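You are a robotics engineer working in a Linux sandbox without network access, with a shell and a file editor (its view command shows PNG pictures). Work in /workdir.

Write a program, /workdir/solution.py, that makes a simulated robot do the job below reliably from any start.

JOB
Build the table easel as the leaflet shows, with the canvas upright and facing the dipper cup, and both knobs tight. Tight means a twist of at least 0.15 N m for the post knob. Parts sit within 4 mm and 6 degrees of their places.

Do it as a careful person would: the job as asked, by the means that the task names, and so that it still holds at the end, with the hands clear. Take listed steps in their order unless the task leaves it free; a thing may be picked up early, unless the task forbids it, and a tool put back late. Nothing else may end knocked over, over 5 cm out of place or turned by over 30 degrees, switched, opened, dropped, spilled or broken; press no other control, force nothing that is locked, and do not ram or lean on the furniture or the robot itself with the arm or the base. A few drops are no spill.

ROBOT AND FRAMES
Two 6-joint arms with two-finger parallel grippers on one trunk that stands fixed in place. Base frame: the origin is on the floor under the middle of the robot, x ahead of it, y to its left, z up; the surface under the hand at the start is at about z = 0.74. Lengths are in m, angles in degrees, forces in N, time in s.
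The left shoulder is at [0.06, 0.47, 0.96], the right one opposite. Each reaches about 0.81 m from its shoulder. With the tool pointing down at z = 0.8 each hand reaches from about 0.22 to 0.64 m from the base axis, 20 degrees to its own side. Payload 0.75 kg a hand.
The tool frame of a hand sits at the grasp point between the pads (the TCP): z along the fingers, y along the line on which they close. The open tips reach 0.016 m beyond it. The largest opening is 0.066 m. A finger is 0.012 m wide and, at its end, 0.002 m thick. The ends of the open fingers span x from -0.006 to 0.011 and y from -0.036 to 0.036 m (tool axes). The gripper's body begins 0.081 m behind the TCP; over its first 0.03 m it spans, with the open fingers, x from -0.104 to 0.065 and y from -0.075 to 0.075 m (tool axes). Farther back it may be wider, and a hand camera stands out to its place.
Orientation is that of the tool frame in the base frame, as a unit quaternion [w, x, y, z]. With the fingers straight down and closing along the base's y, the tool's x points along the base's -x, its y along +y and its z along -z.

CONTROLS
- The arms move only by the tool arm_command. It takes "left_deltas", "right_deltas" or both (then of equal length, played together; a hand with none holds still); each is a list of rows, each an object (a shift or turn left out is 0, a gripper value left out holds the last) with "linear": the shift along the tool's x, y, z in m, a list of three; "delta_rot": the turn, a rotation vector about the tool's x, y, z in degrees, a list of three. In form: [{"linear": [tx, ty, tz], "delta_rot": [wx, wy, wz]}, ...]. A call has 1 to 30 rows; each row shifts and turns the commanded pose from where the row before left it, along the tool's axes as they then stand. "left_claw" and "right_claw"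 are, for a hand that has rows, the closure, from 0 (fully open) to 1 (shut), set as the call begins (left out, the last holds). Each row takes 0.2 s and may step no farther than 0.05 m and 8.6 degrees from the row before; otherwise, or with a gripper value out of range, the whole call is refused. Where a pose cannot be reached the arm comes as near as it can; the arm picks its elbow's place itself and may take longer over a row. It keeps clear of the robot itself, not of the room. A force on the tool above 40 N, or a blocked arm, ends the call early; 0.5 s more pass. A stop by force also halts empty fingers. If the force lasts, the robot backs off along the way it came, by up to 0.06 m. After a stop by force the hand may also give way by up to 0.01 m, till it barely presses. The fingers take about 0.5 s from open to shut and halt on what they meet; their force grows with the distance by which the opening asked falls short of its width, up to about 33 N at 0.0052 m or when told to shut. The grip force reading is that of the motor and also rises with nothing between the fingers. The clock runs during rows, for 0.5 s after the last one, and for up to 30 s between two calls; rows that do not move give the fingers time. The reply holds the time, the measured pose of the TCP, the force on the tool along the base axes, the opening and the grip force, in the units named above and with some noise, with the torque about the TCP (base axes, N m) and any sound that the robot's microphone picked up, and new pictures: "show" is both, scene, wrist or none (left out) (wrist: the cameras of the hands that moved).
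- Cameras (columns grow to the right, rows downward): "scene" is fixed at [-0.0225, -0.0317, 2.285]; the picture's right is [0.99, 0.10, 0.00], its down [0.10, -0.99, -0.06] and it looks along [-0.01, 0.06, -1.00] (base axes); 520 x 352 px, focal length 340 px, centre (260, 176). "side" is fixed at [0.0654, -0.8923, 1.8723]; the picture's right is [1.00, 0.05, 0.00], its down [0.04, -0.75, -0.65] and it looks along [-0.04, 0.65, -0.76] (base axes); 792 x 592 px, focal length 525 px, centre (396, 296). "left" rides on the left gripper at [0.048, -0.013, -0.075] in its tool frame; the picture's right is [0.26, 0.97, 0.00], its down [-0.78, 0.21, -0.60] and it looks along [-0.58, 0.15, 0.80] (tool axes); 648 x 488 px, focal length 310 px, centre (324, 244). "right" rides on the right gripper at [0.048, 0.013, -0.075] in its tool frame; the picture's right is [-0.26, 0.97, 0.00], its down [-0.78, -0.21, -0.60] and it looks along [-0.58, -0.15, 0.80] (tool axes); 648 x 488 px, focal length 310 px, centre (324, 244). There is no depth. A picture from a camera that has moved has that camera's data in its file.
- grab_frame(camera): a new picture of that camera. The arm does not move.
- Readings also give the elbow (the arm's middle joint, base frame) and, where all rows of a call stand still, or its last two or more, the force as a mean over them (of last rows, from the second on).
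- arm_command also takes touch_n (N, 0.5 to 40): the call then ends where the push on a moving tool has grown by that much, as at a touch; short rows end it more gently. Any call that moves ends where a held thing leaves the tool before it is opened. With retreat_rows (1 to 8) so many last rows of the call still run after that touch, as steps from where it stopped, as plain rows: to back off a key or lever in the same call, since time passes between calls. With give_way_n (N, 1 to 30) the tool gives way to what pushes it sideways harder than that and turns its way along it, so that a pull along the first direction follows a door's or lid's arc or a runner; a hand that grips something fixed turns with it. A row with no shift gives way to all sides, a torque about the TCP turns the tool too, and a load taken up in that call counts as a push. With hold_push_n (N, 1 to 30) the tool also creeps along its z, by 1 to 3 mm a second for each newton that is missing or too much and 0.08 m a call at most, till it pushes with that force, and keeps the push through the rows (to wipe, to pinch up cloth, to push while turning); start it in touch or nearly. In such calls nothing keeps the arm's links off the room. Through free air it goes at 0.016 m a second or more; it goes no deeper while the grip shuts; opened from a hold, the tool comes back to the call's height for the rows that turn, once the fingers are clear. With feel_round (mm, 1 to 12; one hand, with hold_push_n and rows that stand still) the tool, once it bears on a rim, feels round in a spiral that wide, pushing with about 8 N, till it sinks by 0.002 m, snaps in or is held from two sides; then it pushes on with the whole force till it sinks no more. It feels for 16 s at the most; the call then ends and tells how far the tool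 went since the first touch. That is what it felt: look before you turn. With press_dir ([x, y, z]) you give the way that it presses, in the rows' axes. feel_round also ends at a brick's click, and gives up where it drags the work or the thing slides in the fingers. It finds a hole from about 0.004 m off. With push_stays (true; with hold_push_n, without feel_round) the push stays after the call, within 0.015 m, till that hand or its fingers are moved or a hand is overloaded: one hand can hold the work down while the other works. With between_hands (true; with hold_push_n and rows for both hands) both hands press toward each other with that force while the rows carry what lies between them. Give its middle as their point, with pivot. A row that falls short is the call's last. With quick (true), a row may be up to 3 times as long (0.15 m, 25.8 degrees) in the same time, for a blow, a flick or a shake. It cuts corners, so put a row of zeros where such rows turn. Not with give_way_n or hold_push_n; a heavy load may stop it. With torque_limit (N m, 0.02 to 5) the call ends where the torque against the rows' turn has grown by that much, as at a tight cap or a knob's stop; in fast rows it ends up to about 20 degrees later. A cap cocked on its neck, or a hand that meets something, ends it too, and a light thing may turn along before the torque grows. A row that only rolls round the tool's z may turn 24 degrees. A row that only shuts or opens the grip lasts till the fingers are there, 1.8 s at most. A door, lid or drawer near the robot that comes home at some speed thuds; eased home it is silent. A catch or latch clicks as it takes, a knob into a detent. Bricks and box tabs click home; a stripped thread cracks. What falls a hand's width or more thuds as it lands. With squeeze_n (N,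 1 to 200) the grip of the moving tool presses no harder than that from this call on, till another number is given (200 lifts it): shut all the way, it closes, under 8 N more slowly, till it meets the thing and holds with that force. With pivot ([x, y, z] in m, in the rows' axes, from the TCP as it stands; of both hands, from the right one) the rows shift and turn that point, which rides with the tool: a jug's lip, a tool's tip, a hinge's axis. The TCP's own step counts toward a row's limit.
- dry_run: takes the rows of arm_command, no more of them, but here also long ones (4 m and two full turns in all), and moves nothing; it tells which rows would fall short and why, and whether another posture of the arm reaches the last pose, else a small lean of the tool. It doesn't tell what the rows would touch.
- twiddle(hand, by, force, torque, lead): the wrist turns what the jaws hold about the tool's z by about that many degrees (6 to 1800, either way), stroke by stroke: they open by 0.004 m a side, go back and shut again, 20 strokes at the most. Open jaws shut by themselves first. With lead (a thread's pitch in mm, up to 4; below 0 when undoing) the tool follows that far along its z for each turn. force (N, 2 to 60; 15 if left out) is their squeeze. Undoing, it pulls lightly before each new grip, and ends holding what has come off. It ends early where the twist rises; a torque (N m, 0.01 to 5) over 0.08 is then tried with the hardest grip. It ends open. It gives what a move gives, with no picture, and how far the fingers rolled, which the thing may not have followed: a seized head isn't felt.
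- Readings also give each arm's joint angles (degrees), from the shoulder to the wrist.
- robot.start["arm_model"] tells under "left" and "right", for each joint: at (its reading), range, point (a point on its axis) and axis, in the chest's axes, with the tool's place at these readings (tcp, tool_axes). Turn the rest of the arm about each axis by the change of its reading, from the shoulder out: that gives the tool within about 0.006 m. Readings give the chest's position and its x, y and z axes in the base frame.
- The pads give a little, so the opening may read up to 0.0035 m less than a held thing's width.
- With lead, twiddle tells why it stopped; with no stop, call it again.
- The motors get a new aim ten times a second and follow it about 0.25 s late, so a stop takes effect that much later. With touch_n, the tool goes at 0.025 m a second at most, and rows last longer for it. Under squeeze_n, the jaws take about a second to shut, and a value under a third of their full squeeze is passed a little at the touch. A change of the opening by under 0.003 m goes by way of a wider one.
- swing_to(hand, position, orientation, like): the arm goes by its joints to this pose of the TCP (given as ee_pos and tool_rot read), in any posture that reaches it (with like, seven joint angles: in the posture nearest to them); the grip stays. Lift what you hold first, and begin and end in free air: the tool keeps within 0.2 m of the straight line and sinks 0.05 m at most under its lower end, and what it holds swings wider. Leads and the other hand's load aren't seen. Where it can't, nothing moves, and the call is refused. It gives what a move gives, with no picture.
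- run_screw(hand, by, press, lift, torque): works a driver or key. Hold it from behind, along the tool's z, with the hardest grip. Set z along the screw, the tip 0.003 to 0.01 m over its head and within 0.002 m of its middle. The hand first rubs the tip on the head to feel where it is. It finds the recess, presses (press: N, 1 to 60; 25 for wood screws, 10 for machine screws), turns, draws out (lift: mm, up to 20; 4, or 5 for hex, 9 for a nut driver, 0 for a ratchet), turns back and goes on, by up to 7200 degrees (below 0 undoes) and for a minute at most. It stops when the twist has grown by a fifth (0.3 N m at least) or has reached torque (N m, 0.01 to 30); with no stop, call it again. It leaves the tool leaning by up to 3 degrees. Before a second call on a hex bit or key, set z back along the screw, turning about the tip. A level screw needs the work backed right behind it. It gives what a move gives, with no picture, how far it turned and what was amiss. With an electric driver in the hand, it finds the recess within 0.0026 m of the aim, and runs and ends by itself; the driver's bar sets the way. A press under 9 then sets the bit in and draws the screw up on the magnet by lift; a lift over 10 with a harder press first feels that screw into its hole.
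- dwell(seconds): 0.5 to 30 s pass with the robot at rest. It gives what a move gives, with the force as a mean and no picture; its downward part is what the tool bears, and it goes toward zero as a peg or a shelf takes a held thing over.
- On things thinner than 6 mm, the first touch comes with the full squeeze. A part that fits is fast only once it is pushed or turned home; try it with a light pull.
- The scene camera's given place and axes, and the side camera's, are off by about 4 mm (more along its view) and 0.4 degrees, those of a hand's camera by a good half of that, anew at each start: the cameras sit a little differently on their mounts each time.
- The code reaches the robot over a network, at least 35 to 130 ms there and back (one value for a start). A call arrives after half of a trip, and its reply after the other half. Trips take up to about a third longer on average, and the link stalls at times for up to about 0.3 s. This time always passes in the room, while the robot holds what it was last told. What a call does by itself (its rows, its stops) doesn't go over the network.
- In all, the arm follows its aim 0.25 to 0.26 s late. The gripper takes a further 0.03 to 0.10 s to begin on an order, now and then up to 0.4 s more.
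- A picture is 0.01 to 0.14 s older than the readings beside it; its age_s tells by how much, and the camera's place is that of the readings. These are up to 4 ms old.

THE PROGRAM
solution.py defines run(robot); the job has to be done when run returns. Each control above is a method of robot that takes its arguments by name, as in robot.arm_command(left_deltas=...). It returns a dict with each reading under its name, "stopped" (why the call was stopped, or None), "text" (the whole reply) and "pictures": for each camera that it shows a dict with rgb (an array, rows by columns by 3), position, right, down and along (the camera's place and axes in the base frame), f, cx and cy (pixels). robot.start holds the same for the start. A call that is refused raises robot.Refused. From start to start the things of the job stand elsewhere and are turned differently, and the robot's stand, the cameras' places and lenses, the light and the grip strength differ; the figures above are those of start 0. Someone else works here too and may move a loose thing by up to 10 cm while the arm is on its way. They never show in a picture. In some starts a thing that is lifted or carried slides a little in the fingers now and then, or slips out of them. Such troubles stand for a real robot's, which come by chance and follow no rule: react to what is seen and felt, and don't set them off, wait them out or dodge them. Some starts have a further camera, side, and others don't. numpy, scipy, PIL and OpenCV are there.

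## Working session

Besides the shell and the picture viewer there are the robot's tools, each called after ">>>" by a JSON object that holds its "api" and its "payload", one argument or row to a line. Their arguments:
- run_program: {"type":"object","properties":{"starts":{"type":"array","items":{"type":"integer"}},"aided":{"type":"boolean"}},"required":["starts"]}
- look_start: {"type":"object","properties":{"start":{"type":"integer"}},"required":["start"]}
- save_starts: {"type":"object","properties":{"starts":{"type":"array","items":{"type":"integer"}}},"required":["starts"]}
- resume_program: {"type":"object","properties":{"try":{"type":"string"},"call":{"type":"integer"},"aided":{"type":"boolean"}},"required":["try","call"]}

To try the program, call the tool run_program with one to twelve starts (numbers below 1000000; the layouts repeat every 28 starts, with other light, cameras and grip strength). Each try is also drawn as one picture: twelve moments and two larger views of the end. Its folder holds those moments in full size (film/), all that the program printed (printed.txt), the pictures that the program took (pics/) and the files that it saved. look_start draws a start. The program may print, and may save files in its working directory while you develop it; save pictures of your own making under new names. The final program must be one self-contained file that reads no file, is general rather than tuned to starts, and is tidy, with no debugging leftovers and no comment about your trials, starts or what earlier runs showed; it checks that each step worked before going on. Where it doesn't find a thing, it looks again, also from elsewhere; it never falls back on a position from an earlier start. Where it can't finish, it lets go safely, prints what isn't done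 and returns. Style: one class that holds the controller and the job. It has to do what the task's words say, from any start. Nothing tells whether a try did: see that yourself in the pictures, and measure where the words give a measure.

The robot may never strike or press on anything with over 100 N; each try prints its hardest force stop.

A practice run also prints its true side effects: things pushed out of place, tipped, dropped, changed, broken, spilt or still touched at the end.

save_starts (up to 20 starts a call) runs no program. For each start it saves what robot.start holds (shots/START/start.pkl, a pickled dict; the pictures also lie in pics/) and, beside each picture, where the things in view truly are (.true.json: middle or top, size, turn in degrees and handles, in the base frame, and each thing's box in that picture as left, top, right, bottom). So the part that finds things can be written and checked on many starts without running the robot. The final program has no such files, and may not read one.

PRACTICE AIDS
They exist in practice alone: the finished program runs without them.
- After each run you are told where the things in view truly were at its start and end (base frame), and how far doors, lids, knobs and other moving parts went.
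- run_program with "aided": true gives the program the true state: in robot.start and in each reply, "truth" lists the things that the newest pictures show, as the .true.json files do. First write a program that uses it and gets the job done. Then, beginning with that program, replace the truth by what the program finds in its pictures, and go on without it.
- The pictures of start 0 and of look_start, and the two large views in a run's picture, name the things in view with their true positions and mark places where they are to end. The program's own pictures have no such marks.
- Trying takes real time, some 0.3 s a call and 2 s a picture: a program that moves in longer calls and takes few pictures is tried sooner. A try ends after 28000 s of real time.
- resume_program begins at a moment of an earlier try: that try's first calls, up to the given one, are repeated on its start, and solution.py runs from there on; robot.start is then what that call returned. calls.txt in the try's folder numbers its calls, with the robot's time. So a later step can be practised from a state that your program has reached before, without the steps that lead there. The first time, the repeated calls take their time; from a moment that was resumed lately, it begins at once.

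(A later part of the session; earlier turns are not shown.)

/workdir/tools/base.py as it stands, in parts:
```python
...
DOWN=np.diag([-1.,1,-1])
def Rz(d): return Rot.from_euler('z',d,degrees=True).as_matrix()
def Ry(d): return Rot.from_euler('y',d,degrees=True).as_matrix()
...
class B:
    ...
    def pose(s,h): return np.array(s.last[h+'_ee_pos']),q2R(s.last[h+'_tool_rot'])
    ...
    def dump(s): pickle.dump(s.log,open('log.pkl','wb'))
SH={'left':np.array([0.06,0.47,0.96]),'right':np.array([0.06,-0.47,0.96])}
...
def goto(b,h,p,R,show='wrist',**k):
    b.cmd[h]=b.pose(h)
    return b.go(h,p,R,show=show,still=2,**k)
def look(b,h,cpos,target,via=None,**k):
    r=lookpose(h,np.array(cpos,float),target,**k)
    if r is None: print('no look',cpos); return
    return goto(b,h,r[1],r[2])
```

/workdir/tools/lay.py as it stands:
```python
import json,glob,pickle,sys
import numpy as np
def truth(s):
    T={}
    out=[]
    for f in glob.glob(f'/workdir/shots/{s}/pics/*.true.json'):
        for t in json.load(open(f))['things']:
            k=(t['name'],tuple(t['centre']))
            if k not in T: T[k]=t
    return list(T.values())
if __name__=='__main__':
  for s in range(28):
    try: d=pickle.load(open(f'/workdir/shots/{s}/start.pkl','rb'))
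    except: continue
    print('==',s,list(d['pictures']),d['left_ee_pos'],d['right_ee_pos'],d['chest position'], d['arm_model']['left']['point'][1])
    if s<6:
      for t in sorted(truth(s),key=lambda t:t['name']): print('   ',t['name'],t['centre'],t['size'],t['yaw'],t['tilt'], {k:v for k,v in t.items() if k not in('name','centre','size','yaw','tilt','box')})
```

>>> {"api": "run_program", "payload": {
  "starts": [11],
  "aided": true
}}

```text
start 11: the program ran to its end; ended at 30 s after 13 calls; force stops 0; side effects: none; picture: runs/004_start11/film.png
truly, at the start (base frame, m): easel foot middle [0.472, -0.072, 0.759], turned -77.0 degrees; easel post middle [0.525, 0.175, 0.851], turned -80.0 degrees; square collar middle [0.313, 0.166, 0.753], turned 73.0 degrees; easel post middle [0.537, 0.106, 0.851], turned -80.0 degrees; square collar middle [0.649, 0.189, 0.753], turned -99.0 degrees; grooved ledge middle [0.227, 0.202, 0.748], turned -82.0 degrees; landscape canvas middle [0.547, -0.331, 0.791], turned -93.0 degrees; clamp bar middle [0.326, -0.489, 0.748], turned -162.0 degrees; head rail middle [0.207, -0.297, 0.746], turned -91.0 degrees; dipper cup middle [0.248, -0.094, 0.754], turned -48.0 degrees; post knob middle [0.309, -0.327, 0.748], turned 84.0 degrees; post knob middle [0.376, -0.311, 0.748], turned -171.0 degrees; post holder middle [0.531, 0.14, 0.753], turned -80.0 degrees; canvas rest middle [0.547, -0.331, 0.748], turned -93.0 degrees; leaflet middle [0.704, -0.311, 0.873], turned -88.0 degrees
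truly, at the end (base frame, m): easel foot middle [0.472, -0.072, 0.759], turned -77.0 degrees; easel post middle [0.525, 0.175, 0.851], turned -80.0 degrees; square collar middle [0.313, 0.166, 0.753], turned 73.0 degrees; easel post middle [0.537, 0.106, 0.851], turned -80.0 degrees; square collar middle [0.649, 0.189, 0.753], turned -99.0 degrees; grooved ledge middle [0.227, 0.202, 0.748], turned -82.0 degrees; landscape canvas middle [0.547, -0.331, 0.791], turned -93.0 degrees; clamp bar middle [0.326, -0.489, 0.748], turned -162.0 degrees; head rail middle [0.207, -0.297, 0.746], turned -91.0 degrees; dipper cup middle [0.248, -0.094, 0.754], turned -48.0 degrees; post knob middle [0.309, -0.327, 0.748], turned 84.0 degrees; post knob middle [0.376, -0.311, 0.748], turned -171.0 degrees; canvas rest middle [0.547, -0.331, 0.748], turned -93.0 degrees; long frame moulding middle [0.37, 0.491, 0.751], turned -2.0 degrees; short frame moulding middle [0.39, 0.558, 0.751], turned 0.0 degrees; leaflet middle [0.728, -0.32, 0.873], turned -89.0 degrees
left to [0.35 0.35 1.08] err mm [ 2.  -1.  -6.3] deg [-0.34  0.46  0.23] F [2.6, -1.6, 0.1] None [22.3, -8.0, 0.0, 96.5, 0.4, 91.8, 22.4]
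right to [ 0.68   -0.1575  0.9688] err mm [ 0.8  1.1 -1.9] deg [ 0.02  0.82 -0.1 ] F [-6.7, -3.0, -0.8] None [20.5, 59.5, 0.0, 19.9, 24.6, 66.9, 50.9]
right to [ 0.683  -0.258   0.9683] err mm [  0.9  -3.9 -19.2] deg [-0.06  1.07 -0.51] F [5.9, 0.4, -0.5] None [11.1, 51.8, 0.0, 35.6, 26.7, 68.7, 32.1]
right to [ 0.6861 -0.3586  0.9679] err mm [-1.4  1.5 18.7] deg [ 0.8  -1.04  0.12] F [-9.4, 0.0, -2.6] None [2.7, 52.4, 0.0, 25.7, 25.0, 82.8, 20.0]
right to [ 0.69   -0.4579  0.9683] err mm [ 1.2  0.8 -2.2] deg [-0.08 -0.29  0.3 ] F [-6.5, 1.3, -0.1] None [-8.6, 52.5, 0.0, 31.4, 32.8, 80.8, 14.8]
right to [ 0.6359 -0.464   0.8942] err mm [ -0.2   0.7 -10.1] deg [ 0.05  0.91 -0.03] F [9.3, 0.5, -1.1] None [0.9, 43.4, 0.0, 57.3, -0.7, 70.2, -16.7]
right to [ 0.6324 -0.3637  0.8942] err mm [-1.9 -1.2  0.9] deg [-0.7   0.35  0.54] F [-1.0, 0.1, -2.0] None [10.4, 43.4, 0.0, 55.3, 0.1, 71.6, -4.3]
right to [ 0.6289 -0.2637  0.8942] err mm [ 1.2  3.3 11.3] deg [ 0.25 -1.26 -0.08] F [-9.9, -3.6, -1.0] None [20.7, 49.7, 0.0, 41.6, -1.6, 77.1, 6.9]
right to [ 0.6255 -0.1621  0.8944] err mm [ 2.2 -1.8  0.4] deg [-0.59 -0.16  0.14] F [-2.9, -0.9, 1.0] None [26.2, 59.3, 0.0, 26.4, 7.2, 77.7, 26.5]
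right to [ 0.5902 -0.1722  0.8451] err mm [2.4 0.5 4.6] deg [ 0.39 -0.91 -0.41] F [1.8, 1.1, 1.8] None [22.4, 61.6, 0.0, 31.4, 21.7, 83.2, 36.5]
right to [ 0.5945 -0.3155  0.8448] err mm [-4.7 10.2 -9.7] deg [0.51 1.31 1.48] F [8.7, 4.0, 2.8] None [16.6, 64.7, 0.0, 26.2, 1.8, 101.3, -3.6]
right to [ 0.5995 -0.4533  0.8448] err mm [-3.3 -8.8 -8.3] deg [ 0.07  0.94 -1.47] F [10.9, -0.9, -1.6] None [-3.8, 53.7, 0.0, 48.2, 12.4, 88.9, -1.0]
right to [ 0.4  -0.25  1.05] err mm [-2.2  0.7 -1.8] deg [-1.03 -0.23 -0.11] F [0.6, 0.3, -2.8] None [33.6, 8.8, 0.0, 81.1, -0.9, 90.5, 33.6]
```

```bash
cd /workdir; python3 -c "
import cv2,numpy as np,glob
fs=sorted(glob.glob('runs/004_start11/pics/*right.png'))[1:]
t=[cv2.rotate(cv2.imread(f),cv2.ROTATE_180)[90:450,130:520] for f in fs]
t.append(t[0]*0)
cv2.imwrite('view/a.png',np.vstack([np.hstack(t[i*4:i*4+4]) for i in range(3)]))
"
```

```text
(no output)
```

View /workdir/view/a.png

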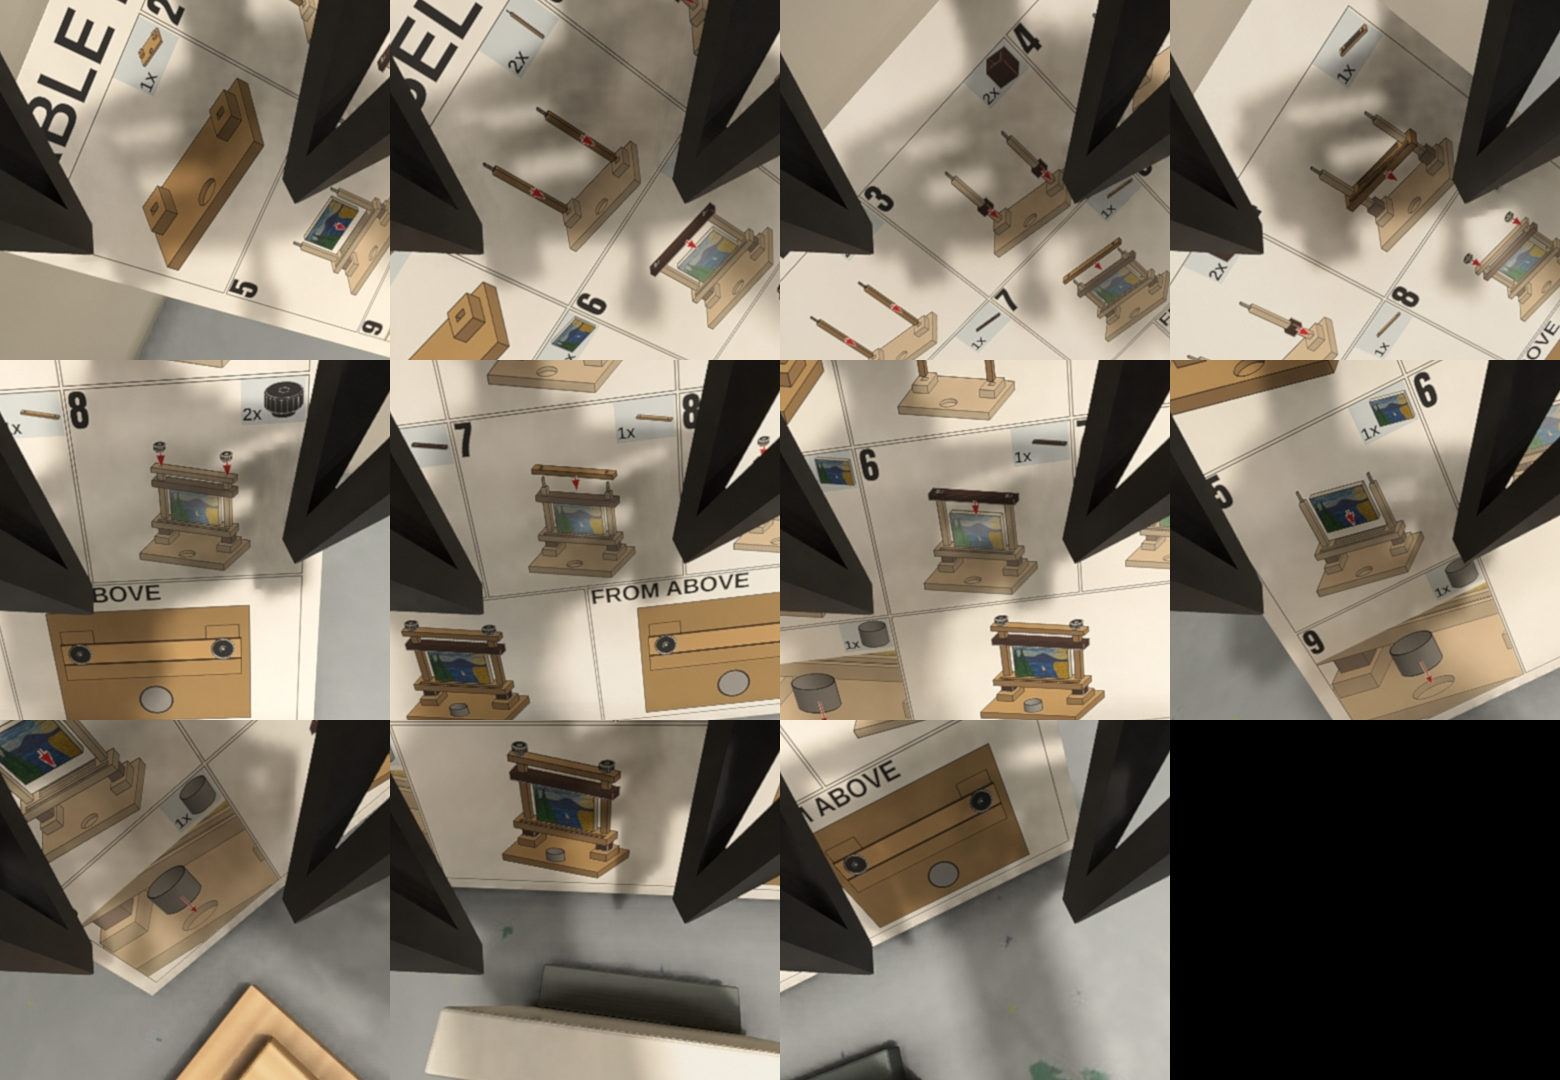

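```bash
cd /workdir; python3 -c "
import cv2,numpy as np,glob
fs=sorted(glob.glob('runs/004_start11/pics/*right.png'))[1:]
t=[cv2.rotate(cv2.imread(f),cv2.ROTATE_180)[90:450,130:520] for f in fs]
z=lambda im:cv2.convertScaleAbs(cv2.resize(im,(560,560),interpolation=cv2.INTER_CUBIC),alpha=1.4)
cv2.imwrite('view/a.png',np.hstack([z(t[9][10:170,95:255]),z(t[3][100:260,130:290]),z(t[4][150:360,45:255])]))
"
cat tools/base.py > solution.py; cat >> solution.py <<'E'
def run(robot):
    b=B(robot)
    T={}
    for t in robot.start['truth']: T.setdefault(t['name'],[]).append(t)
    def views(h,t,d,offs,dz=0):
        c=np.array(t['centre'])+[0,0,dz]; a=np.radians(t['yaw']); u=np.array([np.cos(a),np.sin(a),0])
        rad=c-SH[h]; rad[2]=0; rad/=np.linalg.norm(rad); tan=np.array([-rad[1],rad[0],0])
        for o,el in offs:
            cc=c+u*o; e=np.radians(el)
            print(t['name'],len(b.log))
            look(b,h,cc+d*(np.array([0,0,1])*np.cos(e)-rad*np.sin(e)),cc+rad*(-0.02))
        p,R=b.pose(h); goto(b,h,p+[0,0,0.1],R,show=None)
    goto(b,'left',[0.25,0.40,1.08],DOWN,show=None)
    views('right',T['clamp bar'][0],0.15,[(0.07,5),(-0.07,5),(0,35)])
    views('right',T['head rail'][0],0.15,[(0.07,5),(-0.07,5),(0,35)])
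    views('right',T['post knob'][0],0.135,[(0,5),(0,40)])
    views('right',T['easel foot'][0],0.15,[(0.07,10),(0,30)])
    views('right',T['easel foot'][0],0.27,[(0,15)])
    goto(b,'right',[0.25,-0.40,1.08],DOWN,show=None)
    views('left',T['grooved ledge'][0],0.15,[(0.07,5),(-0.07,5),(0,35)])
    views('left',T['square collar'][1],0.135,[(0,5),(0,40)])
    views('left',T['dipper cup'][0],0.135,[(0,5),(0,40)])
    goto(b,'left',[0.3,0.30,1.08],DOWN,show=None)
    views('left',T['easel post'][0],0.16,[(0,70),(0,30)],0.09)
    b.dump()
E
```

```text
(no output)
```

View /workdir/view/a.png

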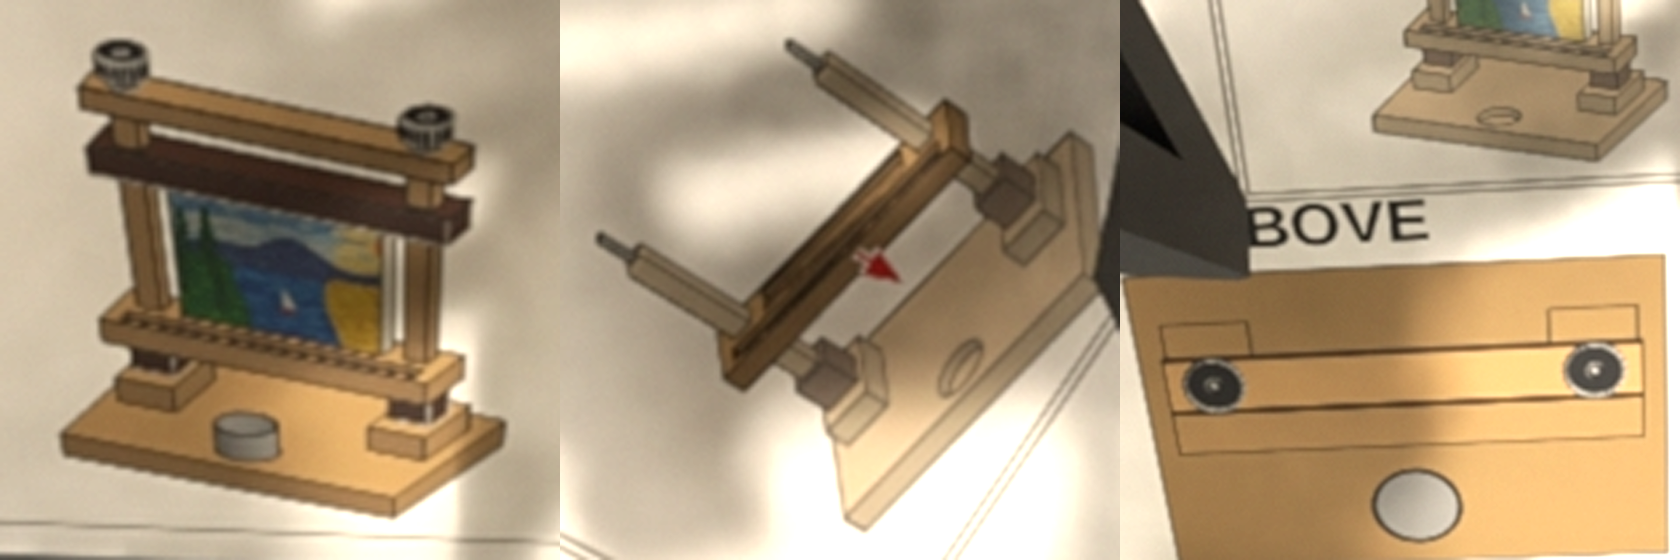

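>>> {"api": "run_program", "payload": {
  "starts": [9],
  "aided": true
}}

```text
start 9: the program ran to its end; ended at 74 s after 32 calls; force stops 0; side effects: none; picture: runs/005_start9/film.png
truly, at the start (base frame, m): easel foot middle [0.503, 0.087, 0.759], turned -82.0 degrees; easel post middle [0.506, 0.33, 0.851], turned -95.0 degrees; square collar middle [0.408, 0.364, 0.753], turned -71.0 degrees; easel post middle [0.5, 0.26, 0.851], turned -95.0 degrees; square collar middle [0.337, 0.14, 0.753], turned 120.0 degrees; grooved ledge middle [0.301, 0.283, 0.748], turned -92.0 degrees; landscape canvas middle [0.564, -0.243, 0.791], turned -108.0 degrees; clamp bar middle [0.457, -0.22, 0.748], turned 83.0 degrees; head rail middle [0.346, -0.122, 0.746], turned -76.0 degrees; dipper cup middle [0.305, 0.022, 0.754], turned 145.0 degrees; post knob middle [0.38, 0.049, 0.748], turned 164.0 degrees; post knob middle [0.482, -0.088, 0.748], turned 77.0 degrees; post holder middle [0.503, 0.295, 0.753], turned -95.0 degrees; canvas rest middle [0.564, -0.243, 0.748], turned -108.0 degrees
truly, at the end (base frame, m): easel foot middle [0.503, 0.087, 0.759], turned -82.0 degrees; easel post middle [0.506, 0.33, 0.851], turned -95.0 degrees; square collar middle [0.408, 0.364, 0.753], turned -71.0 degrees; easel post middle [0.5, 0.26, 0.851], turned -95.0 degrees; square collar middle [0.337, 0.14, 0.753], turned 120.0 degrees; grooved ledge middle [0.301, 0.283, 0.748], turned -92.0 degrees; landscape canvas middle [0.553, -0.331, 0.791], turned -117.0 degrees; clamp bar middle [0.457, -0.22, 0.748], turned 83.0 degrees; head rail middle [0.346, -0.122, 0.746], turned -76.0 degrees; dipper cup middle [0.295, 0.102, 0.754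], turned 150.0 degrees; post knob middle [0.38, 0.049, 0.748], turned 164.0 degrees; post knob middle [0.482, -0.088, 0.748], turned 77.0 degrees; post holder middle [0.503, 0.295, 0.753], turned -95.0 degrees; manikin foot middle [0.389, -0.598, 0.75], turned -98.0 degrees; manikin forearm middle [0.495, -0.56, 0.784], turned -90.0 degrees; manikin forearm middle [0.495, -0.62, 0.784], turned -90.0 degrees
, 55.2, 0.0, 35.4, 39.0, 69.9, 83.2]
right to [0.4696 0.0455 1.0327] err mm [ -1.6  -1.1 -22.4] deg [ 1.47 -1.47 -0.06] F [0.0, -0.2, 0.5] None [41.2, 59.1, 0.0, 13.2, 36.6, 82.8, 93.5]
right to [ 0.25 -0.4   1.08] err mm [ 0.4  0.9 -1.1] deg [ 0.8  -0.34 -0.11] F [2.6, 1.6, 1.8] None [19.8, -29.8, 0.0, 114.3, 0.6, 95.0, 19.9]
grooved ledge 18
left to [0.2805 0.2258 0.8079] err mm [0.9 2.2 1.6] deg [ 0.23 -0.69  0.04] F [-3.3, 3.3, 1.0] None [40.8, 35.8, 0.0, 96.8, 11.2, 84.8, 0.4]
grooved ledge 19
left to [0.2849 0.3636 0.8079] err mm [-1.4 -1.2 -3.8] deg [-0.21  1.2  -0.39] F [3.4, -0.1, -2.2] None [16.6, 27.2, 0.0, 116.6, 11.7, 75.0, -1.3]
grooved ledge 20
left to [0.2636 0.3128 0.7894] err mm [1.4 0.8 1.6] deg [ 0.34 -0.01  0.2 ] F [2.3, -2.3, -3.7] None [38.5, 12.7, 0.0, 134.2, -2.3, 41.8, -13.9]
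left to [0.265  0.3136 0.891 ] err mm [-2.3  2.8 -2.8] deg [ 0.23  0.02 -0.37] F [-0.2, 0.0, -2.8] None [38.5, -3.2, 0.0, 129.4, -2.0, 62.5, -15.0]
square collar 22
left to [0.3219 0.1562 0.7981] err mm [ 5.5 -1.3  7. ] deg [-0.5  -0.88  0.3 ] F [-3.9, 5.0, 0.8] None [45.7, 50.9, 0.0, 67.4, 8.4, 99.8, -1.1]
square collar 23
left to [0.3101 0.1725 0.7783] err mm [-2.8  1.7 -7.5] deg [1.01 0.71 0.25] F [3.1, -4.0, -2.4] None [49.5, 29.8, 0.0, 107.6, 1.6, 47.8, -14.2]
left to [0.3073 0.1742 0.8708] err mm [-4.3  2.  -1.1] deg [-0.06  0.17 -0.56] F [1.7, -1.3, -2.5] None [49.7, 17.2, 0.0, 105.1, 1.5, 62.9, -14.2]
dipper cup 25
left to [0.2921 0.0389 0.799 ] err mm [ 8.7 -3.6 10.1] deg [-0.64 -1.05  0.32] F [-5.3, 7.8, 1.6] None [52.9, 66.2, 0.0, 35.3, 22.0, 109.7, 25.5]
dipper cup 26
left to [0.285  0.0591 0.7793] err mm [ -3.9   2.1 -10.8] deg [1.19 1.03 0.22] F [3.0, -3.8, -2.3] None [61.0, 41.3, 0.0, 85.3, 1.7, 58.9, -14.1]
left to [0.2811 0.0612 0.8685] err mm [-3.4  4.1 -2.1] deg [ 0.05  0.11 -0.57] F [0.7, -0.8, -3.0] None [61.0, 30.8, 0.0, 83.3, 1.6, 71.5, -14.3]
left to [0.3  0.3  1.08] err mm [-2.7  1.2  1.6] deg [-1.26  0.    0.34] F [0.7, 0.0, -1.7] None [34.7, -13.2, 0.0, 100.3, 1.0, 92.3, 35.0]
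easel post 29
left to [0.44   0.3515 0.9564] err mm [ 2.1 -1.2 10.6] deg [-0.71 -0.82  0.03] F [0.8, -0.8, 2.5] None [18.6, -6.6, 0.0, 121.8, -4.3, 33.3, -12.8]
easel post 30
left to [0.4592 0.3431 0.9952] err mm [-1.2  0.1 -4. ] deg [ 0.13 -0.12 -0.36] F [-5.8, 0.8, -0.7] None [11.8, 20.2, 0.0, 77.2, 12.2, 94.8, -0.7]
left to [0.458  0.3432 1.0912] err mm [-0.4  0.5 -1.2] deg [0.01 0.01 0.11] F [-5.5, 0.5, -3.3] None [11.8, 21.0, 0.0, 57.0, 13.4, 113.7, 3.7]
```

```bash
cd /workdir; python3 -c "
import cv2,numpy as np,glob
fs=sorted(glob.glob('runs/005_start9/pics/*.png'))[4:]
print(fs)
t=[cv2.rotate(cv2.imread(f),cv2.ROTATE_180) for f in fs]
t=[x[120:488,100:600] for x in t]
cv2.imwrite('view/a.png',np.vstack([np.hstack(t[i*3:i*3+3]) for i in range(4)]))
t+=[t[0]*0]*3
cv2.imwrite('view/b.png',np.vstack([np.hstack(t[i*3:i*3+3]) for i in range(4,7)]))
"
```

```text
['runs/005_start9/pics/002_right.png', 'runs/005_start9/pics/004_right.png', 'runs/005_start9/pics/005_right.png', 'runs/005_start9/pics/008_right.png', 'runs/005_start9/pics/009_right.png', 'runs/005_start9/pics/010_right.png', 'runs/005_start9/pics/013_right.png', 'runs/005_start9/pics/015_right.png', 'runs/005_start9/pics/017_right.png', 'runs/005_start9/pics/018_right.png', 'runs/005_start9/pics/021_right.png', 'runs/005_start9/pics/025_left.png', 'runs/005_start9/pics/026_left.png', 'runs/005_start9/pics/028_left.png', 'runs/005_start9/pics/030_left.png', 'runs/005_start9/pics/032_left.png', 'runs/005_start9/pics/034_left.png', 'runs/005_start9/pics/036_left.png', 'runs/005_start9/pics/040_left.png', 'runs/005_start9/pics/041_left.png']
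```

View /workdir/view/a.png

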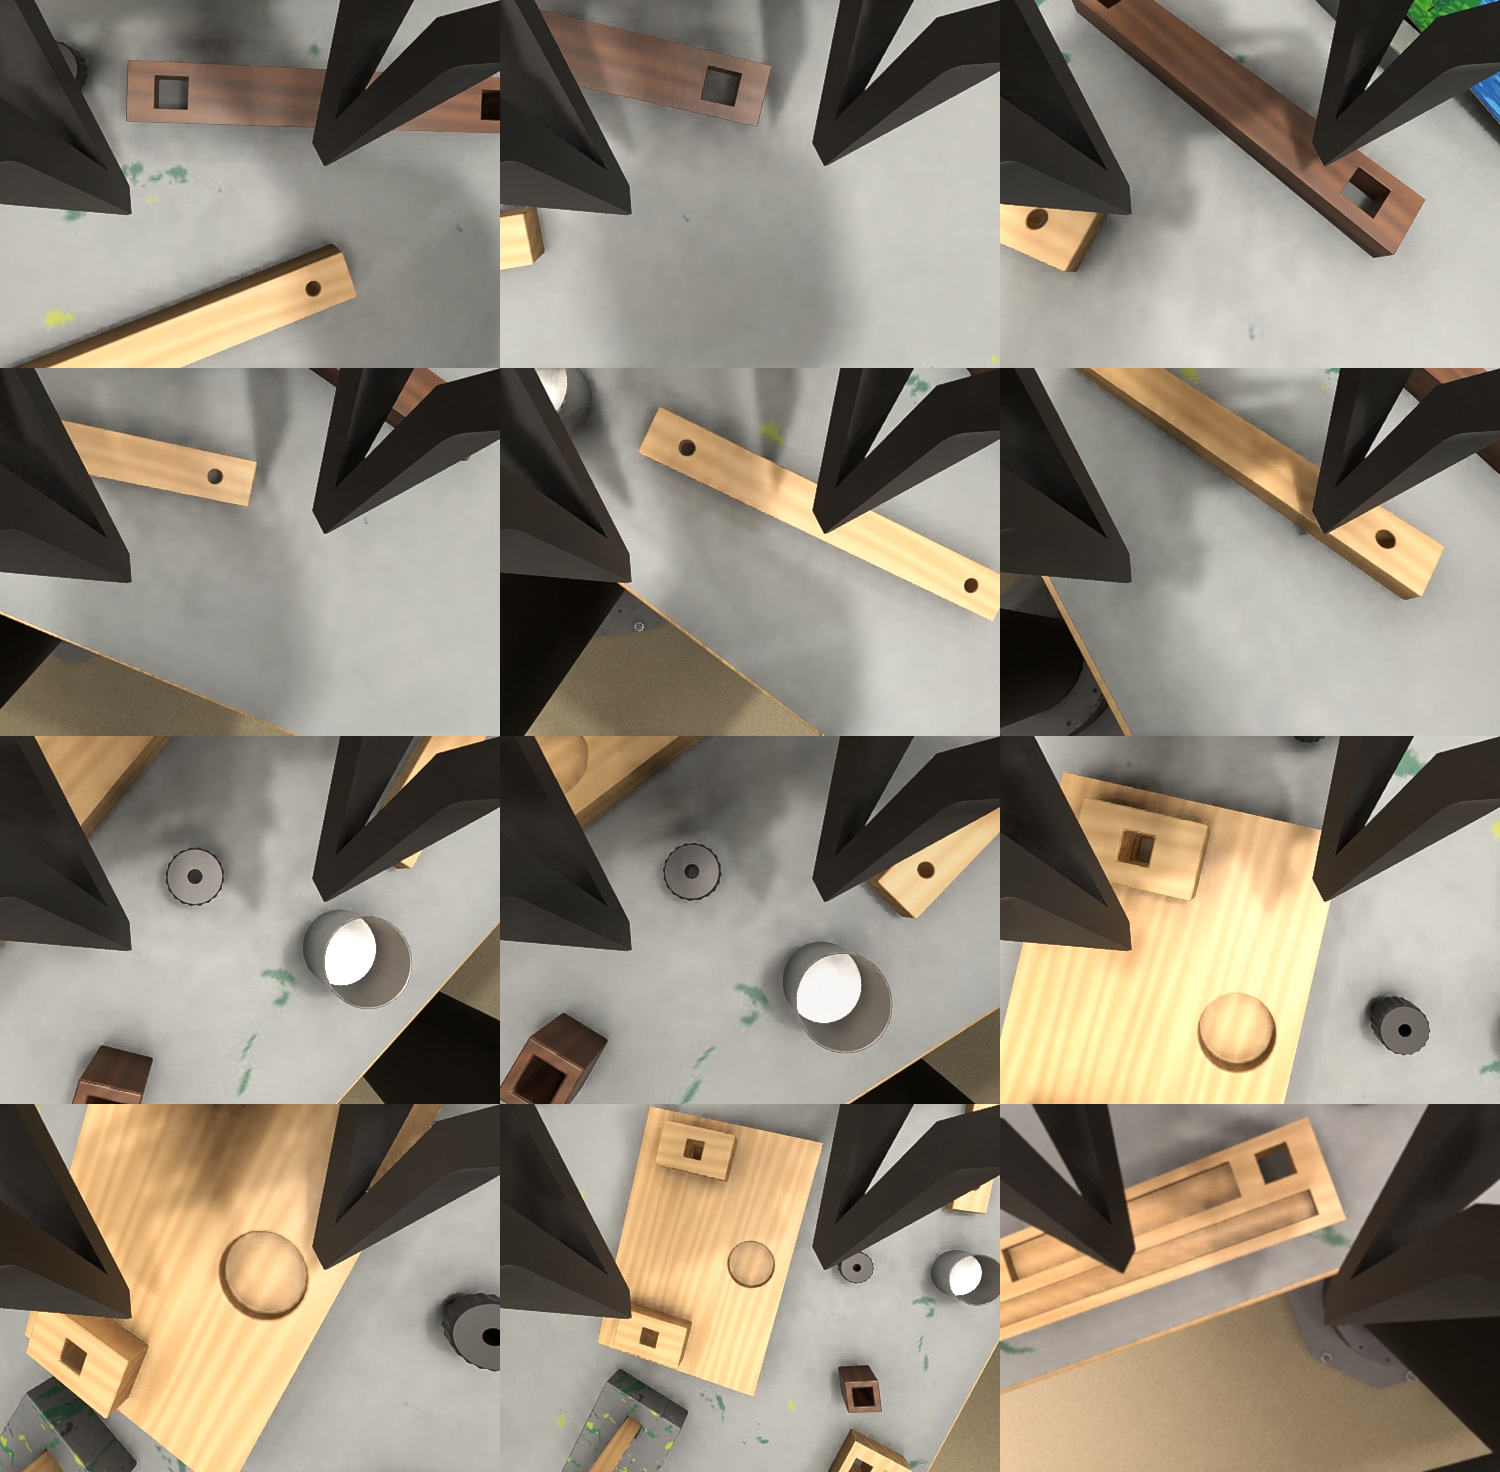

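View /workdir/view/b.png

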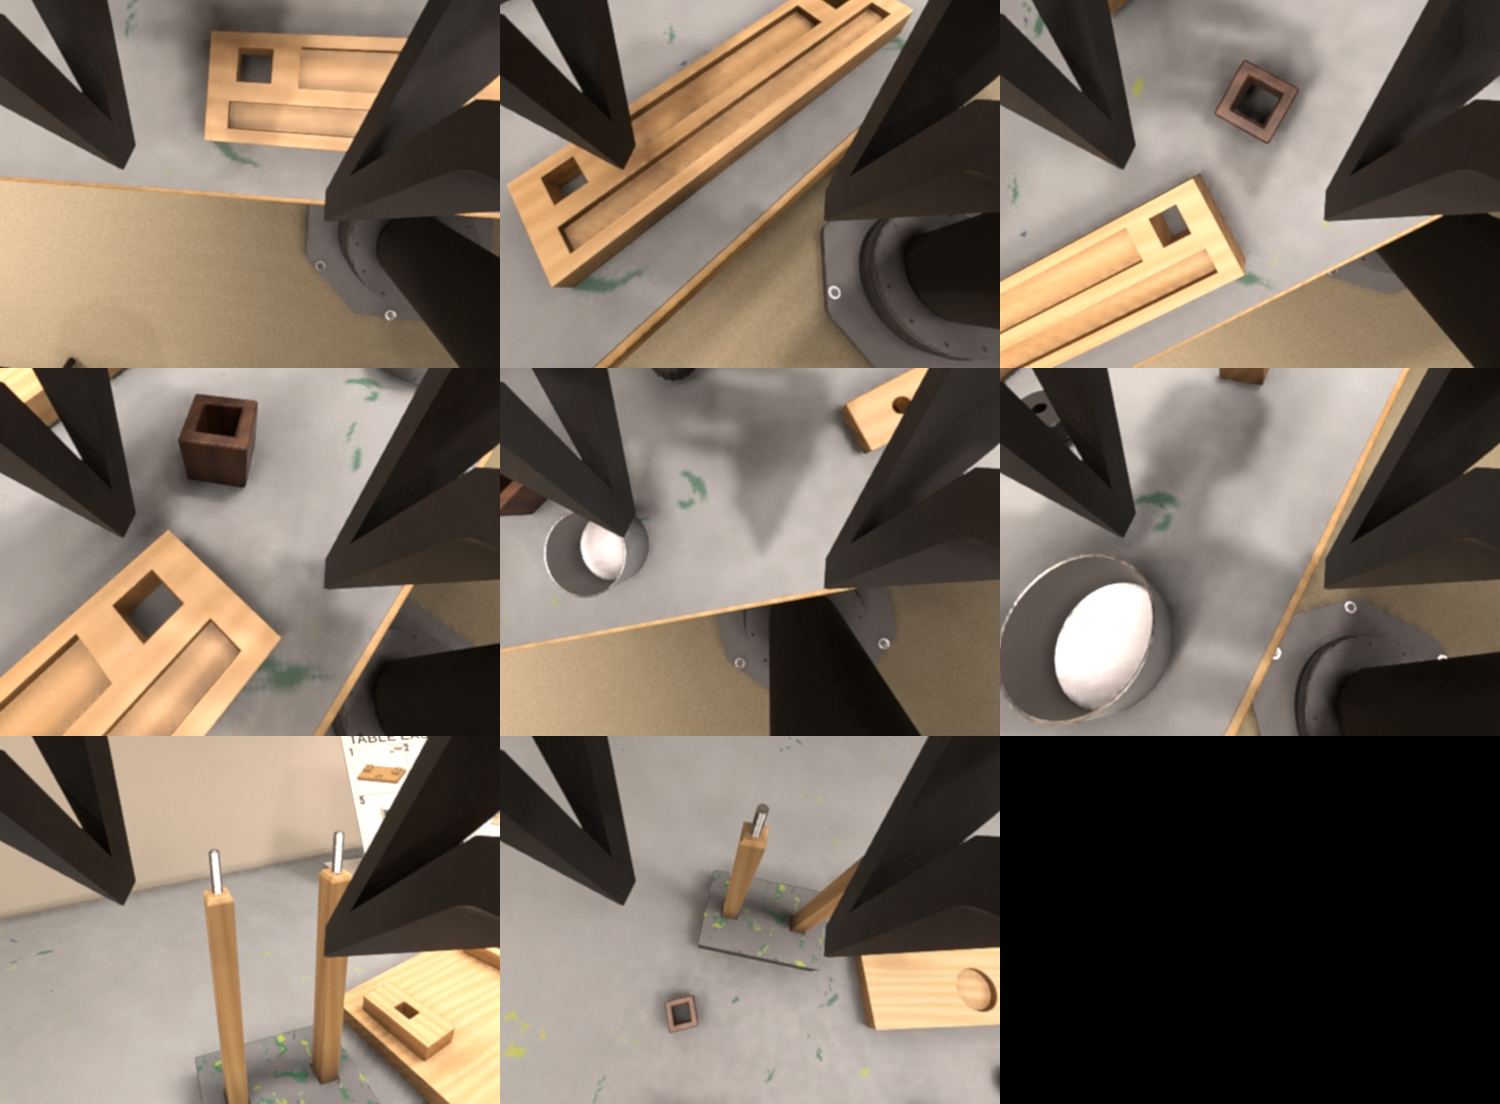

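```bash
cd /workdir
cat > tools/vis.py <<'E'
import numpy as np, cv2
from types import SimpleNamespace as NS
from scipy.spatial.transform import Rotation as Rot
def pose(R=np.eye(3),p=(0,0,0)):
    T=np.eye(4);T[:3,:3]=R;T[:3,3]=p;return T
def inv(T): return pose(T[:3,:3].T,-T[:3,:3].T@T[:3,3])
def ap(T,P): return np.asarray(P)@T[:3,:3].T+T[:3,3]
def twist(x): return pose(Rot.from_rotvec(x[3:]).as_matrix(),x[:3])
def untwist(T): return np.r_[T[:3,3],Rot.from_matrix(T[:3,:3]).as_rotvec()]
def rect(x0,x1,y0,y1,z):
    c=[(x0,y0,z),(x1,y0,z),(x1,y1,z),(x0,y1,z)]
    return [(c[i],c[(i+1)%4]) for i in range(4)]
def uprights(x0,x1,y0,y1,z0,z1): return [((x,y,z0),(x,y,z1)) for x in(x0,x1) for y in(y0,y1)]
def boxe(x0,x1,y0,y1,z0,z1): return rect(x0,x1,y0,y1,z0)+rect(x0,x1,y0,y1,z1)+uprights(x0,x1,y0,y1,z0,z1)
def circle(x,y,z,r,n=24):
    c=[(x+r*np.cos(a),y+r*np.sin(a),z) for a in np.linspace(0,2*np.pi,n+1)]
    return list(zip(c,c[1:]))
def make_view(pic):
    T=pose(Rot.from_matrix(np.c_[pic['right'],pic['down'],pic['along']]).as_matrix(),pic['position'])
    img=np.log(pic['rgb'].astype(np.float32)+25)
    return NS(rgb=pic['rgb'],T=T,f=pic['f'],c=np.array([pic['cx'],pic['cy']])-0.5,img=cv2.GaussianBlur(img,(0,0),0.7),free=np.ones(img.shape[:2],bool))
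def project(v,Pc): return Pc[:,:2]/Pc[:,2:]*v.f+v.c
def hidden(boxes,P,eye):
    if not len(boxes): return np.zeros(len(P),bool)
    B=np.array(boxes); d=eye-P; d=np.where(abs(d)<1e-9,1e-9,d)
    a=(B[None,:,0::2]+2e-5-P[:,None])/d[:,None]; b=(B[None,:,1::2]-2e-5-P[:,None])/d[:,None]
    t0=np.minimum(a,b).max(2); t1=np.maximum(a,b).min(2)
    return ((t1>np.maximum(t0,0))&(t0<1)).any(1)
def carve(box,pockets):
    parts=[box]
    for k in pockets:
        out=[]
        for b in parts:
            b=list(b)
            if any(k[2*i]>=b[2*i+1] or k[2*i+1]<=b[2*i] for i in range(3)): out.append(b); continue
            for i in range(3):
                if k[2*i]>b[2*i]: c=list(b);c[2*i+1]=k[2*i];out.append(c);b[2*i]=k[2*i]
                if k[2*i+1]<b[2*i+1]: c=list(b);c[2*i]=k[2*i+1];out.append(c);b[2*i+1]=k[2*i+1]
        parts=out
    return parts
def sample(edges,step,counts=None):
    P=[];D=[];I=[];C=[]
    for i,(a,b) in enumerate(edges):
        a=np.array(a,float);b=np.array(b,float);L=np.linalg.norm(b-a);n=counts[i] if counts else max(1,int(L/step)); C.append(n)
        t=(np.arange(n)+1)/(n+1); P.append(a+t[:,None]*(b-a));D.append(np.tile((b-a)/L,(n,1)));I+= [i]*n
    return np.vstack(P),np.vstack(D),np.array(I),C
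def outline(v,T,P,D,boxes):
    """T: object in camera frame"""
    Pc=ap(T,P); ok=(Pc[:,2]>0.02)&~hidden(boxes,P,inv(T)[:3,3]); Pc[:,2]=np.maximum(Pc[:,2],0.02)
    uv=project(v,Pc); t=project(v,Pc+1e-4*D@T[:3,:3].T)-uv; t/=np.linalg.norm(t,axis=1,keepdims=True)+1e-12
    h,w=v.free.shape; ok&=(uv[:,0]>3)&(uv[:,0]<w-4)&(uv[:,1]>3)&(uv[:,1]<h-4)
    k=np.clip(uv.round().astype(int),0,[w-1,h-1]); ok&=v.free[k[:,1],k[:,0]]
    return uv,np.c_[-t[:,1],t[:,0]],ok
def profiles(v,uv,n,reach):
    s=np.arange(-reach-1,reach+1.01,0.5); t=np.c_[n[:,1],-n[:,0]]; acc=0
    for o in(-1.5,0,1.5):
        m=(uv[:,None]+s[None,:,None]*n[:,None]+o*t[:,None]).astype(np.float32)
        acc=acc+cv2.remap(v.img,m[...,0],m[...,1],cv2.INTER_LINEAR,borderMode=cv2.BORDER_REPLICATE)
    return s[1:-1],np.linalg.norm(acc[:,2:]-acc[:,:-2],axis=2)/3/1.732
def seek(v,uv,n,reach):
    s,g=profiles(v,uv,n,reach)
    pk=(g[:,1:-1]>=g[:,:-2])&(g[:,1:-1]>g[:,2:])
    sc=pk*np.minimum(g[:,1:-1],0.15+0.1*g[:,1:-1])*np.exp(-0.5*(s[1:-1]/(0.8*reach))**2)
    j=sc.argmax(1)+1; i=np.arange(len(uv)); a,b,c=g[i,j-1],g[i,j],g[i,j+1]
    off=s[j]+0.25*np.clip((a-c)/np.minimum(a-2*b+c,-1e-6),-1,1)
    return off,np.where(sc.max(1)>0,b,0)
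def orient_maps(v,grow):
    gx=cv2.Sobel(v.img,cv2.CV_32F,1,0)/8; gy=cv2.Sobel(v.img,cv2.CV_32F,0,1)/8; out=[]
    for a in np.arange(12)*np.pi/12:
        g=np.linalg.norm(gx*np.cos(a)+gy*np.sin(a),axis=2)-1.5*np.linalg.norm(gy*np.cos(a)-gx*np.sin(a),axis=2)
        g=np.clip(g/0.12,0,1).astype(np.float32)*v.free
        out.append(cv2.GaussianBlur(cv2.dilate(g,np.ones((grow,grow),np.uint8)),(0,0),1.2))
    return np.array(out)
def coarse(v,T,P,D,boxes,reach=45,spins=np.arange(-8,9,2),scales=(0.93,1,1.07)):
    M=np.pad(orient_maps(v,3),((0,0),(reach,reach),(reach,reach))); best=(-1,)
    for sp in spins:
      for sc in scales:
        ax=T[:3,3]/np.linalg.norm(T[:3,3]); T2=pose(Rot.from_rotvec(np.radians(sp)*ax).as_matrix())@T; T2[:3,3]*=sc
        uv,n,ok=outline(v,T2,P,D,boxes); b=np.round(np.arctan2(n[:,1],n[:,0])/np.pi*12).astype(int)%12; k=uv.round().astype(int)
        if ok.sum()<10: continue
        S=sum(M[b[i],k[i,1]:k[i,1]+2*reach+1,k[i,0]:k[i,0]+2*reach+1] for i in np.flatnonzero(ok))/ok.sum()
        y,x=np.unravel_index(S.argmax(),S.shape)
        if S[y,x]>best[0]:
            m=uv[ok].mean(0)-v.c; a=np.r_[m,v.f];c=np.r_[m+[x-reach,y-reach],v.f]
            best=(S[y,x],pose(Rot.align_vectors([c],[a])[0].as_matrix())@T2)
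    return best
def refine(v,T,P,D,boxes,reaches=(6,5,4,3,2,2),prior=(0.02,0.1)):
    T0=T
    for r in reaches:
        uv,n,ok=outline(v,T,P,D,boxes)
        if ok.sum()<8: return T,0,9
        off,g=seek(v,uv[ok],n[ok],r); goal=uv[ok]+off[:,None]*n[ok]; w0=np.clip(g/0.08,0,1)**2; nn=n[ok]
        for it in range(3):
            Pc=ap(T,P[ok]); e=((goal-project(v,Pc))*nn).sum(1)
            a=np.c_[nn,-(nn*Pc[:,:2]).sum(1)/Pc[:,2]]*v.f/Pc[:,2:]; a=a@T[:3,:3]; J=np.c_[a,np.cross(P[ok],a)]
            w=w0/(1+(e/(0.25*r))**2); L=np.repeat(1/np.array(prior)**2,3)
            x=np.linalg.solve(J.T@(J*w[:,None])+np.diag(L),J.T@(w*e)-L*untwist(inv(T0)@T)); T=T@twist(x)
    good=(abs(e)<1)&(w0>0.2)
    return T,good.mean(),np.sqrt((e[good]**2).mean())
def draw(v,T,P,D,boxes,im=None,z=1,col=(0,0,255)):
    if im is None: im=cv2.resize(v.rgb[...,::-1],None,fx=z,fy=z,interpolation=cv2.INTER_CUBIC)
    uv,n,ok=outline(v,T,P,D,boxes)
    for p in (uv[ok]+0.5)*z-0.5: cv2.circle(im,(int(p[0]*16),int(p[1]*16)),14,col,-1,cv2.LINE_AA,4)
    return im
E
cat tools/base.py > solution.py; cat >> solution.py <<'E'
def run(robot):
    b=B(robot)
    # gripper photos
    goto(b,'left',[0.36,0.02,0.98],Rz(0)@DOWN,show=None) if False else None
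    goto(b,'right',[0.25,-0.35,1.1],DOWN,show=None)
    for yaw in (0,-90,-180):
        goto(b,'left',[0.33,0.12,0.98],Rz(yaw)@DOWN,show=None)
        look(b,'right',[0.33,-0.16,1.08],[0.33,0.12,1.06])
    for c in (0.25,0.5,0.62,0.75,1.0):
        goto(b,'left',[0.33,0.12,0.98],Rz(-90)@DOWN,show=None,left_claw=c)
        b.log.append(dict(b.last,pictures=robot.grab_frame(camera='right')['pictures']))
    # finger masks against the wall
    goto(b,'left',[0.42,0.40,1.2],Ry(-50)@DOWN,show=None)
    goto(b,'right',[0.42,-0.30,1.2],Ry(-50)@DOWN,show=None)
    for c in (0,0.15,0.3,0.45,0.6,0.75,0.9,1.0):
        b.last=robot.arm_command(left_deltas=[{}]*4,right_deltas=[{}]*4,left_claw=c,right_claw=c,show='wrist'); b.log.append(b.last)
        print(c,b.last['left_gripper_width'],b.last['right_gripper_width'],b.last['left_grasp_force'])
    b.dump()
E
```

```text
(no output)
```

>>> {"api": "run_program", "payload": {
  "starts": [2],
  "aided": true
}}

```text
start 2: the program ran to its end; ended at 45 s after 27 calls; force stops 0; side effects: none; picture: runs/006_start2/film.png
truly, at the start (base frame, m): easel foot middle [0.369, 0.048, 0.759], turned -103.0 degrees; easel post middle [0.58, 0.251, 0.851], turned -107.0 degrees; square collar middle [0.46, 0.269, 0.753], turned -157.0 degrees; easel post middle [0.559, 0.184, 0.851], turned -107.0 degrees; square collar middle [0.376, 0.229, 0.753], turned -143.0 degrees; grooved ledge middle [0.377, 0.399, 0.748], turned 48.0 degrees; landscape canvas middle [0.519, -0.185, 0.791], turned -92.0 degrees; clamp bar middle [0.473, -0.321, 0.748], turned 163.0 degrees; head rail middle [0.286, -0.153, 0.746], turned -171.0 degrees; dipper cup middle [0.224, 0.194, 0.754], turned 30.0 degrees; post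 knob middle [0.526, -0.069, 0.748], turned 117.0 degrees; post knob middle [0.515, -0.015, 0.748], turned -76.0 degrees; post holder middle [0.57, 0.217, 0.753], turned -107.0 degrees; canvas rest middle [0.519, -0.185, 0.748], turned -92.0 degrees
truly, at the end (base frame, m): easel foot middle [0.369, 0.048, 0.759], turned -103.0 degrees; easel post middle [0.58, 0.251, 0.851], turned -107.0 degrees; square collar middle [0.46, 0.269, 0.753], turned -157.0 degrees; easel post middle [0.559, 0.184, 0.851], turned -107.0 degrees; square collar middle [0.376, 0.229, 0.753], turned -143.0 degrees; grooved ledge middle [0.377, 0.399, 0.748], turned 48.0 degrees; landscape canvas middle [0.519, -0.185, 0.791], turned -92.0 degrees; clamp bar middle [0.473, -0.321, 0.748], turned 163.0 degrees; head rail middle [0.286, -0.153, 0.746], turned -171.0 degrees; dipper cup middle [0.224, 0.194, 0.754], turned 30.0 degrees; post knob middle [0.526, -0.069, 0.748], turned 117.0 degrees; post knob middle [0.515, -0.015, 0.748], turned -76.0 degrees
right to [ 0.25 -0.35  1.1 ] err mm [ 0.9  0.3 -0.4] deg [ 0.34 -0.11 -0.11] F [2.4, 1.3, 2.1] None [31.9, -25.0, 0.0, 106.9, 0.3, 97.8, 32.0]
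left to [0.33 0.12 0.98] err mm [-0.7  3.2  0.5] deg [0.34 0.   0.  ] F [-2.5, 3.3, -0.8] None [52.3, 16.9, 0.0, 82.5, -0.2, 80.9, 52.3]
right to [ 0.3252 -0.0705  1.0724] err mm [-1.3 -2.5 -1.1] deg [-0.56  0.5   0.05] F [-2.9, -1.6, 0.2] None [32.0, 22.9, 0.0, 88.6, 79.8, 91.1, -41.1]
left to [0.33 0.12 0.98] err mm [-0.1 -1.8 -0.5] deg [-0.24  0.08  0.49] F [-0.9, 0.3, -0.7] None [52.4, 17.5, 0.0, 81.9, 0.2, 80.5, -37.2]
right to [ 0.3252 -0.0705  1.0724] err mm [-0.5 -0.8  0.3] deg [-0.21  0.45  0.11] F [-4.0, -2.7, -0.1] None [32.2, 23.2, 0.0, 88.2, 80.0, 91.1, -41.2]
left to [0.33 0.12 0.98] err mm [ 0.3 -1.4 -0.6] deg [-0.11  0.11 -0.57] F [0.0, -1.2, 0.2] None [52.4, 17.5, 0.0, 81.9, 0.1, 80.5, -128.2]
right to [ 0.3252 -0.0705  1.0724] err mm [-0.1 -0.3  0.7] deg [ 0.22 -0.09  0.19] F [-4.0, -2.3, 0.1] None [32.2, 23.2, 0.0, 88.0, 80.1, 91.1, -41.7]
left to [0.33 0.12 0.98] err mm [ 0.  0. -1.] deg [ 0.32  0.16 -0.  ] F [2.3, -2.6, 0.2] None [52.4, 17.5, 0.0, 81.9, -0.1, 80.9, -37.7]
left to [0.33 0.12 0.98] err mm [ 0.6 -0.3 -1.5] deg [ 0.08 -0.08 -0.  ] F [3.0, -4.2, 1.4] None [52.4, 17.5, 0.0, 82.1, -0.1, 80.5, -37.7]
left to [0.33 0.12 0.98] err mm [ 0.3  0.  -2.5] deg [ 0.08 -0.08 -0.  ] F [3.0, -4.3, 0.6] None [52.4, 17.5, 0.0, 82.3, -0.1, 80.3, -37.7]
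left to [0.33 0.12 0.98] err mm [-1.5  0.5 -2.4] deg [ 0.32  0.49 -0.08] F [-0.2, -0.7, -2.0] None [52.4, 17.5, 0.0, 82.3, 0.2, 80.8, -37.8]
left to [0.33 0.12 0.98] err mm [-1.   0.6 -1.1] deg [ 0.32  0.32 -0.  ] F [1.4, -1.7, -0.9] None [52.4, 17.4, 0.0, 82.1, 0.0, 80.9, -37.6]
left to [0.42 0.4  1.2 ] err mm [-3.4  4.8 -3.7] deg [-1.18  0.31 -0.17] F [1.1, 0.0, -1.3] None [16.9, -26.1, 0.0, 102.7, -14.5, 55.7, 20.1]
right to [ 0.42 -0.3   1.2 ] err mm [-2.8 -1.7 -4.7] deg [ 0.4   0.2  -0.32] F [-0.9, -1.8, -2.9] None [39.4, -16.6, 0.0, 95.1, -32.9, 63.4, 44.6]
0 0.0659 0.0662 0.1
0.15 0.0559 0.0561 0.1
0.3 0.046 0.0459 0.1
0.45 0.0361 0.036 0.1
0.6 0.0261 0.0261 0.0
0.75 0.0171 0.0169 0.0
0.9 0.0059 0.006 0.1
1.0 0.0 0.0001 16.8
```

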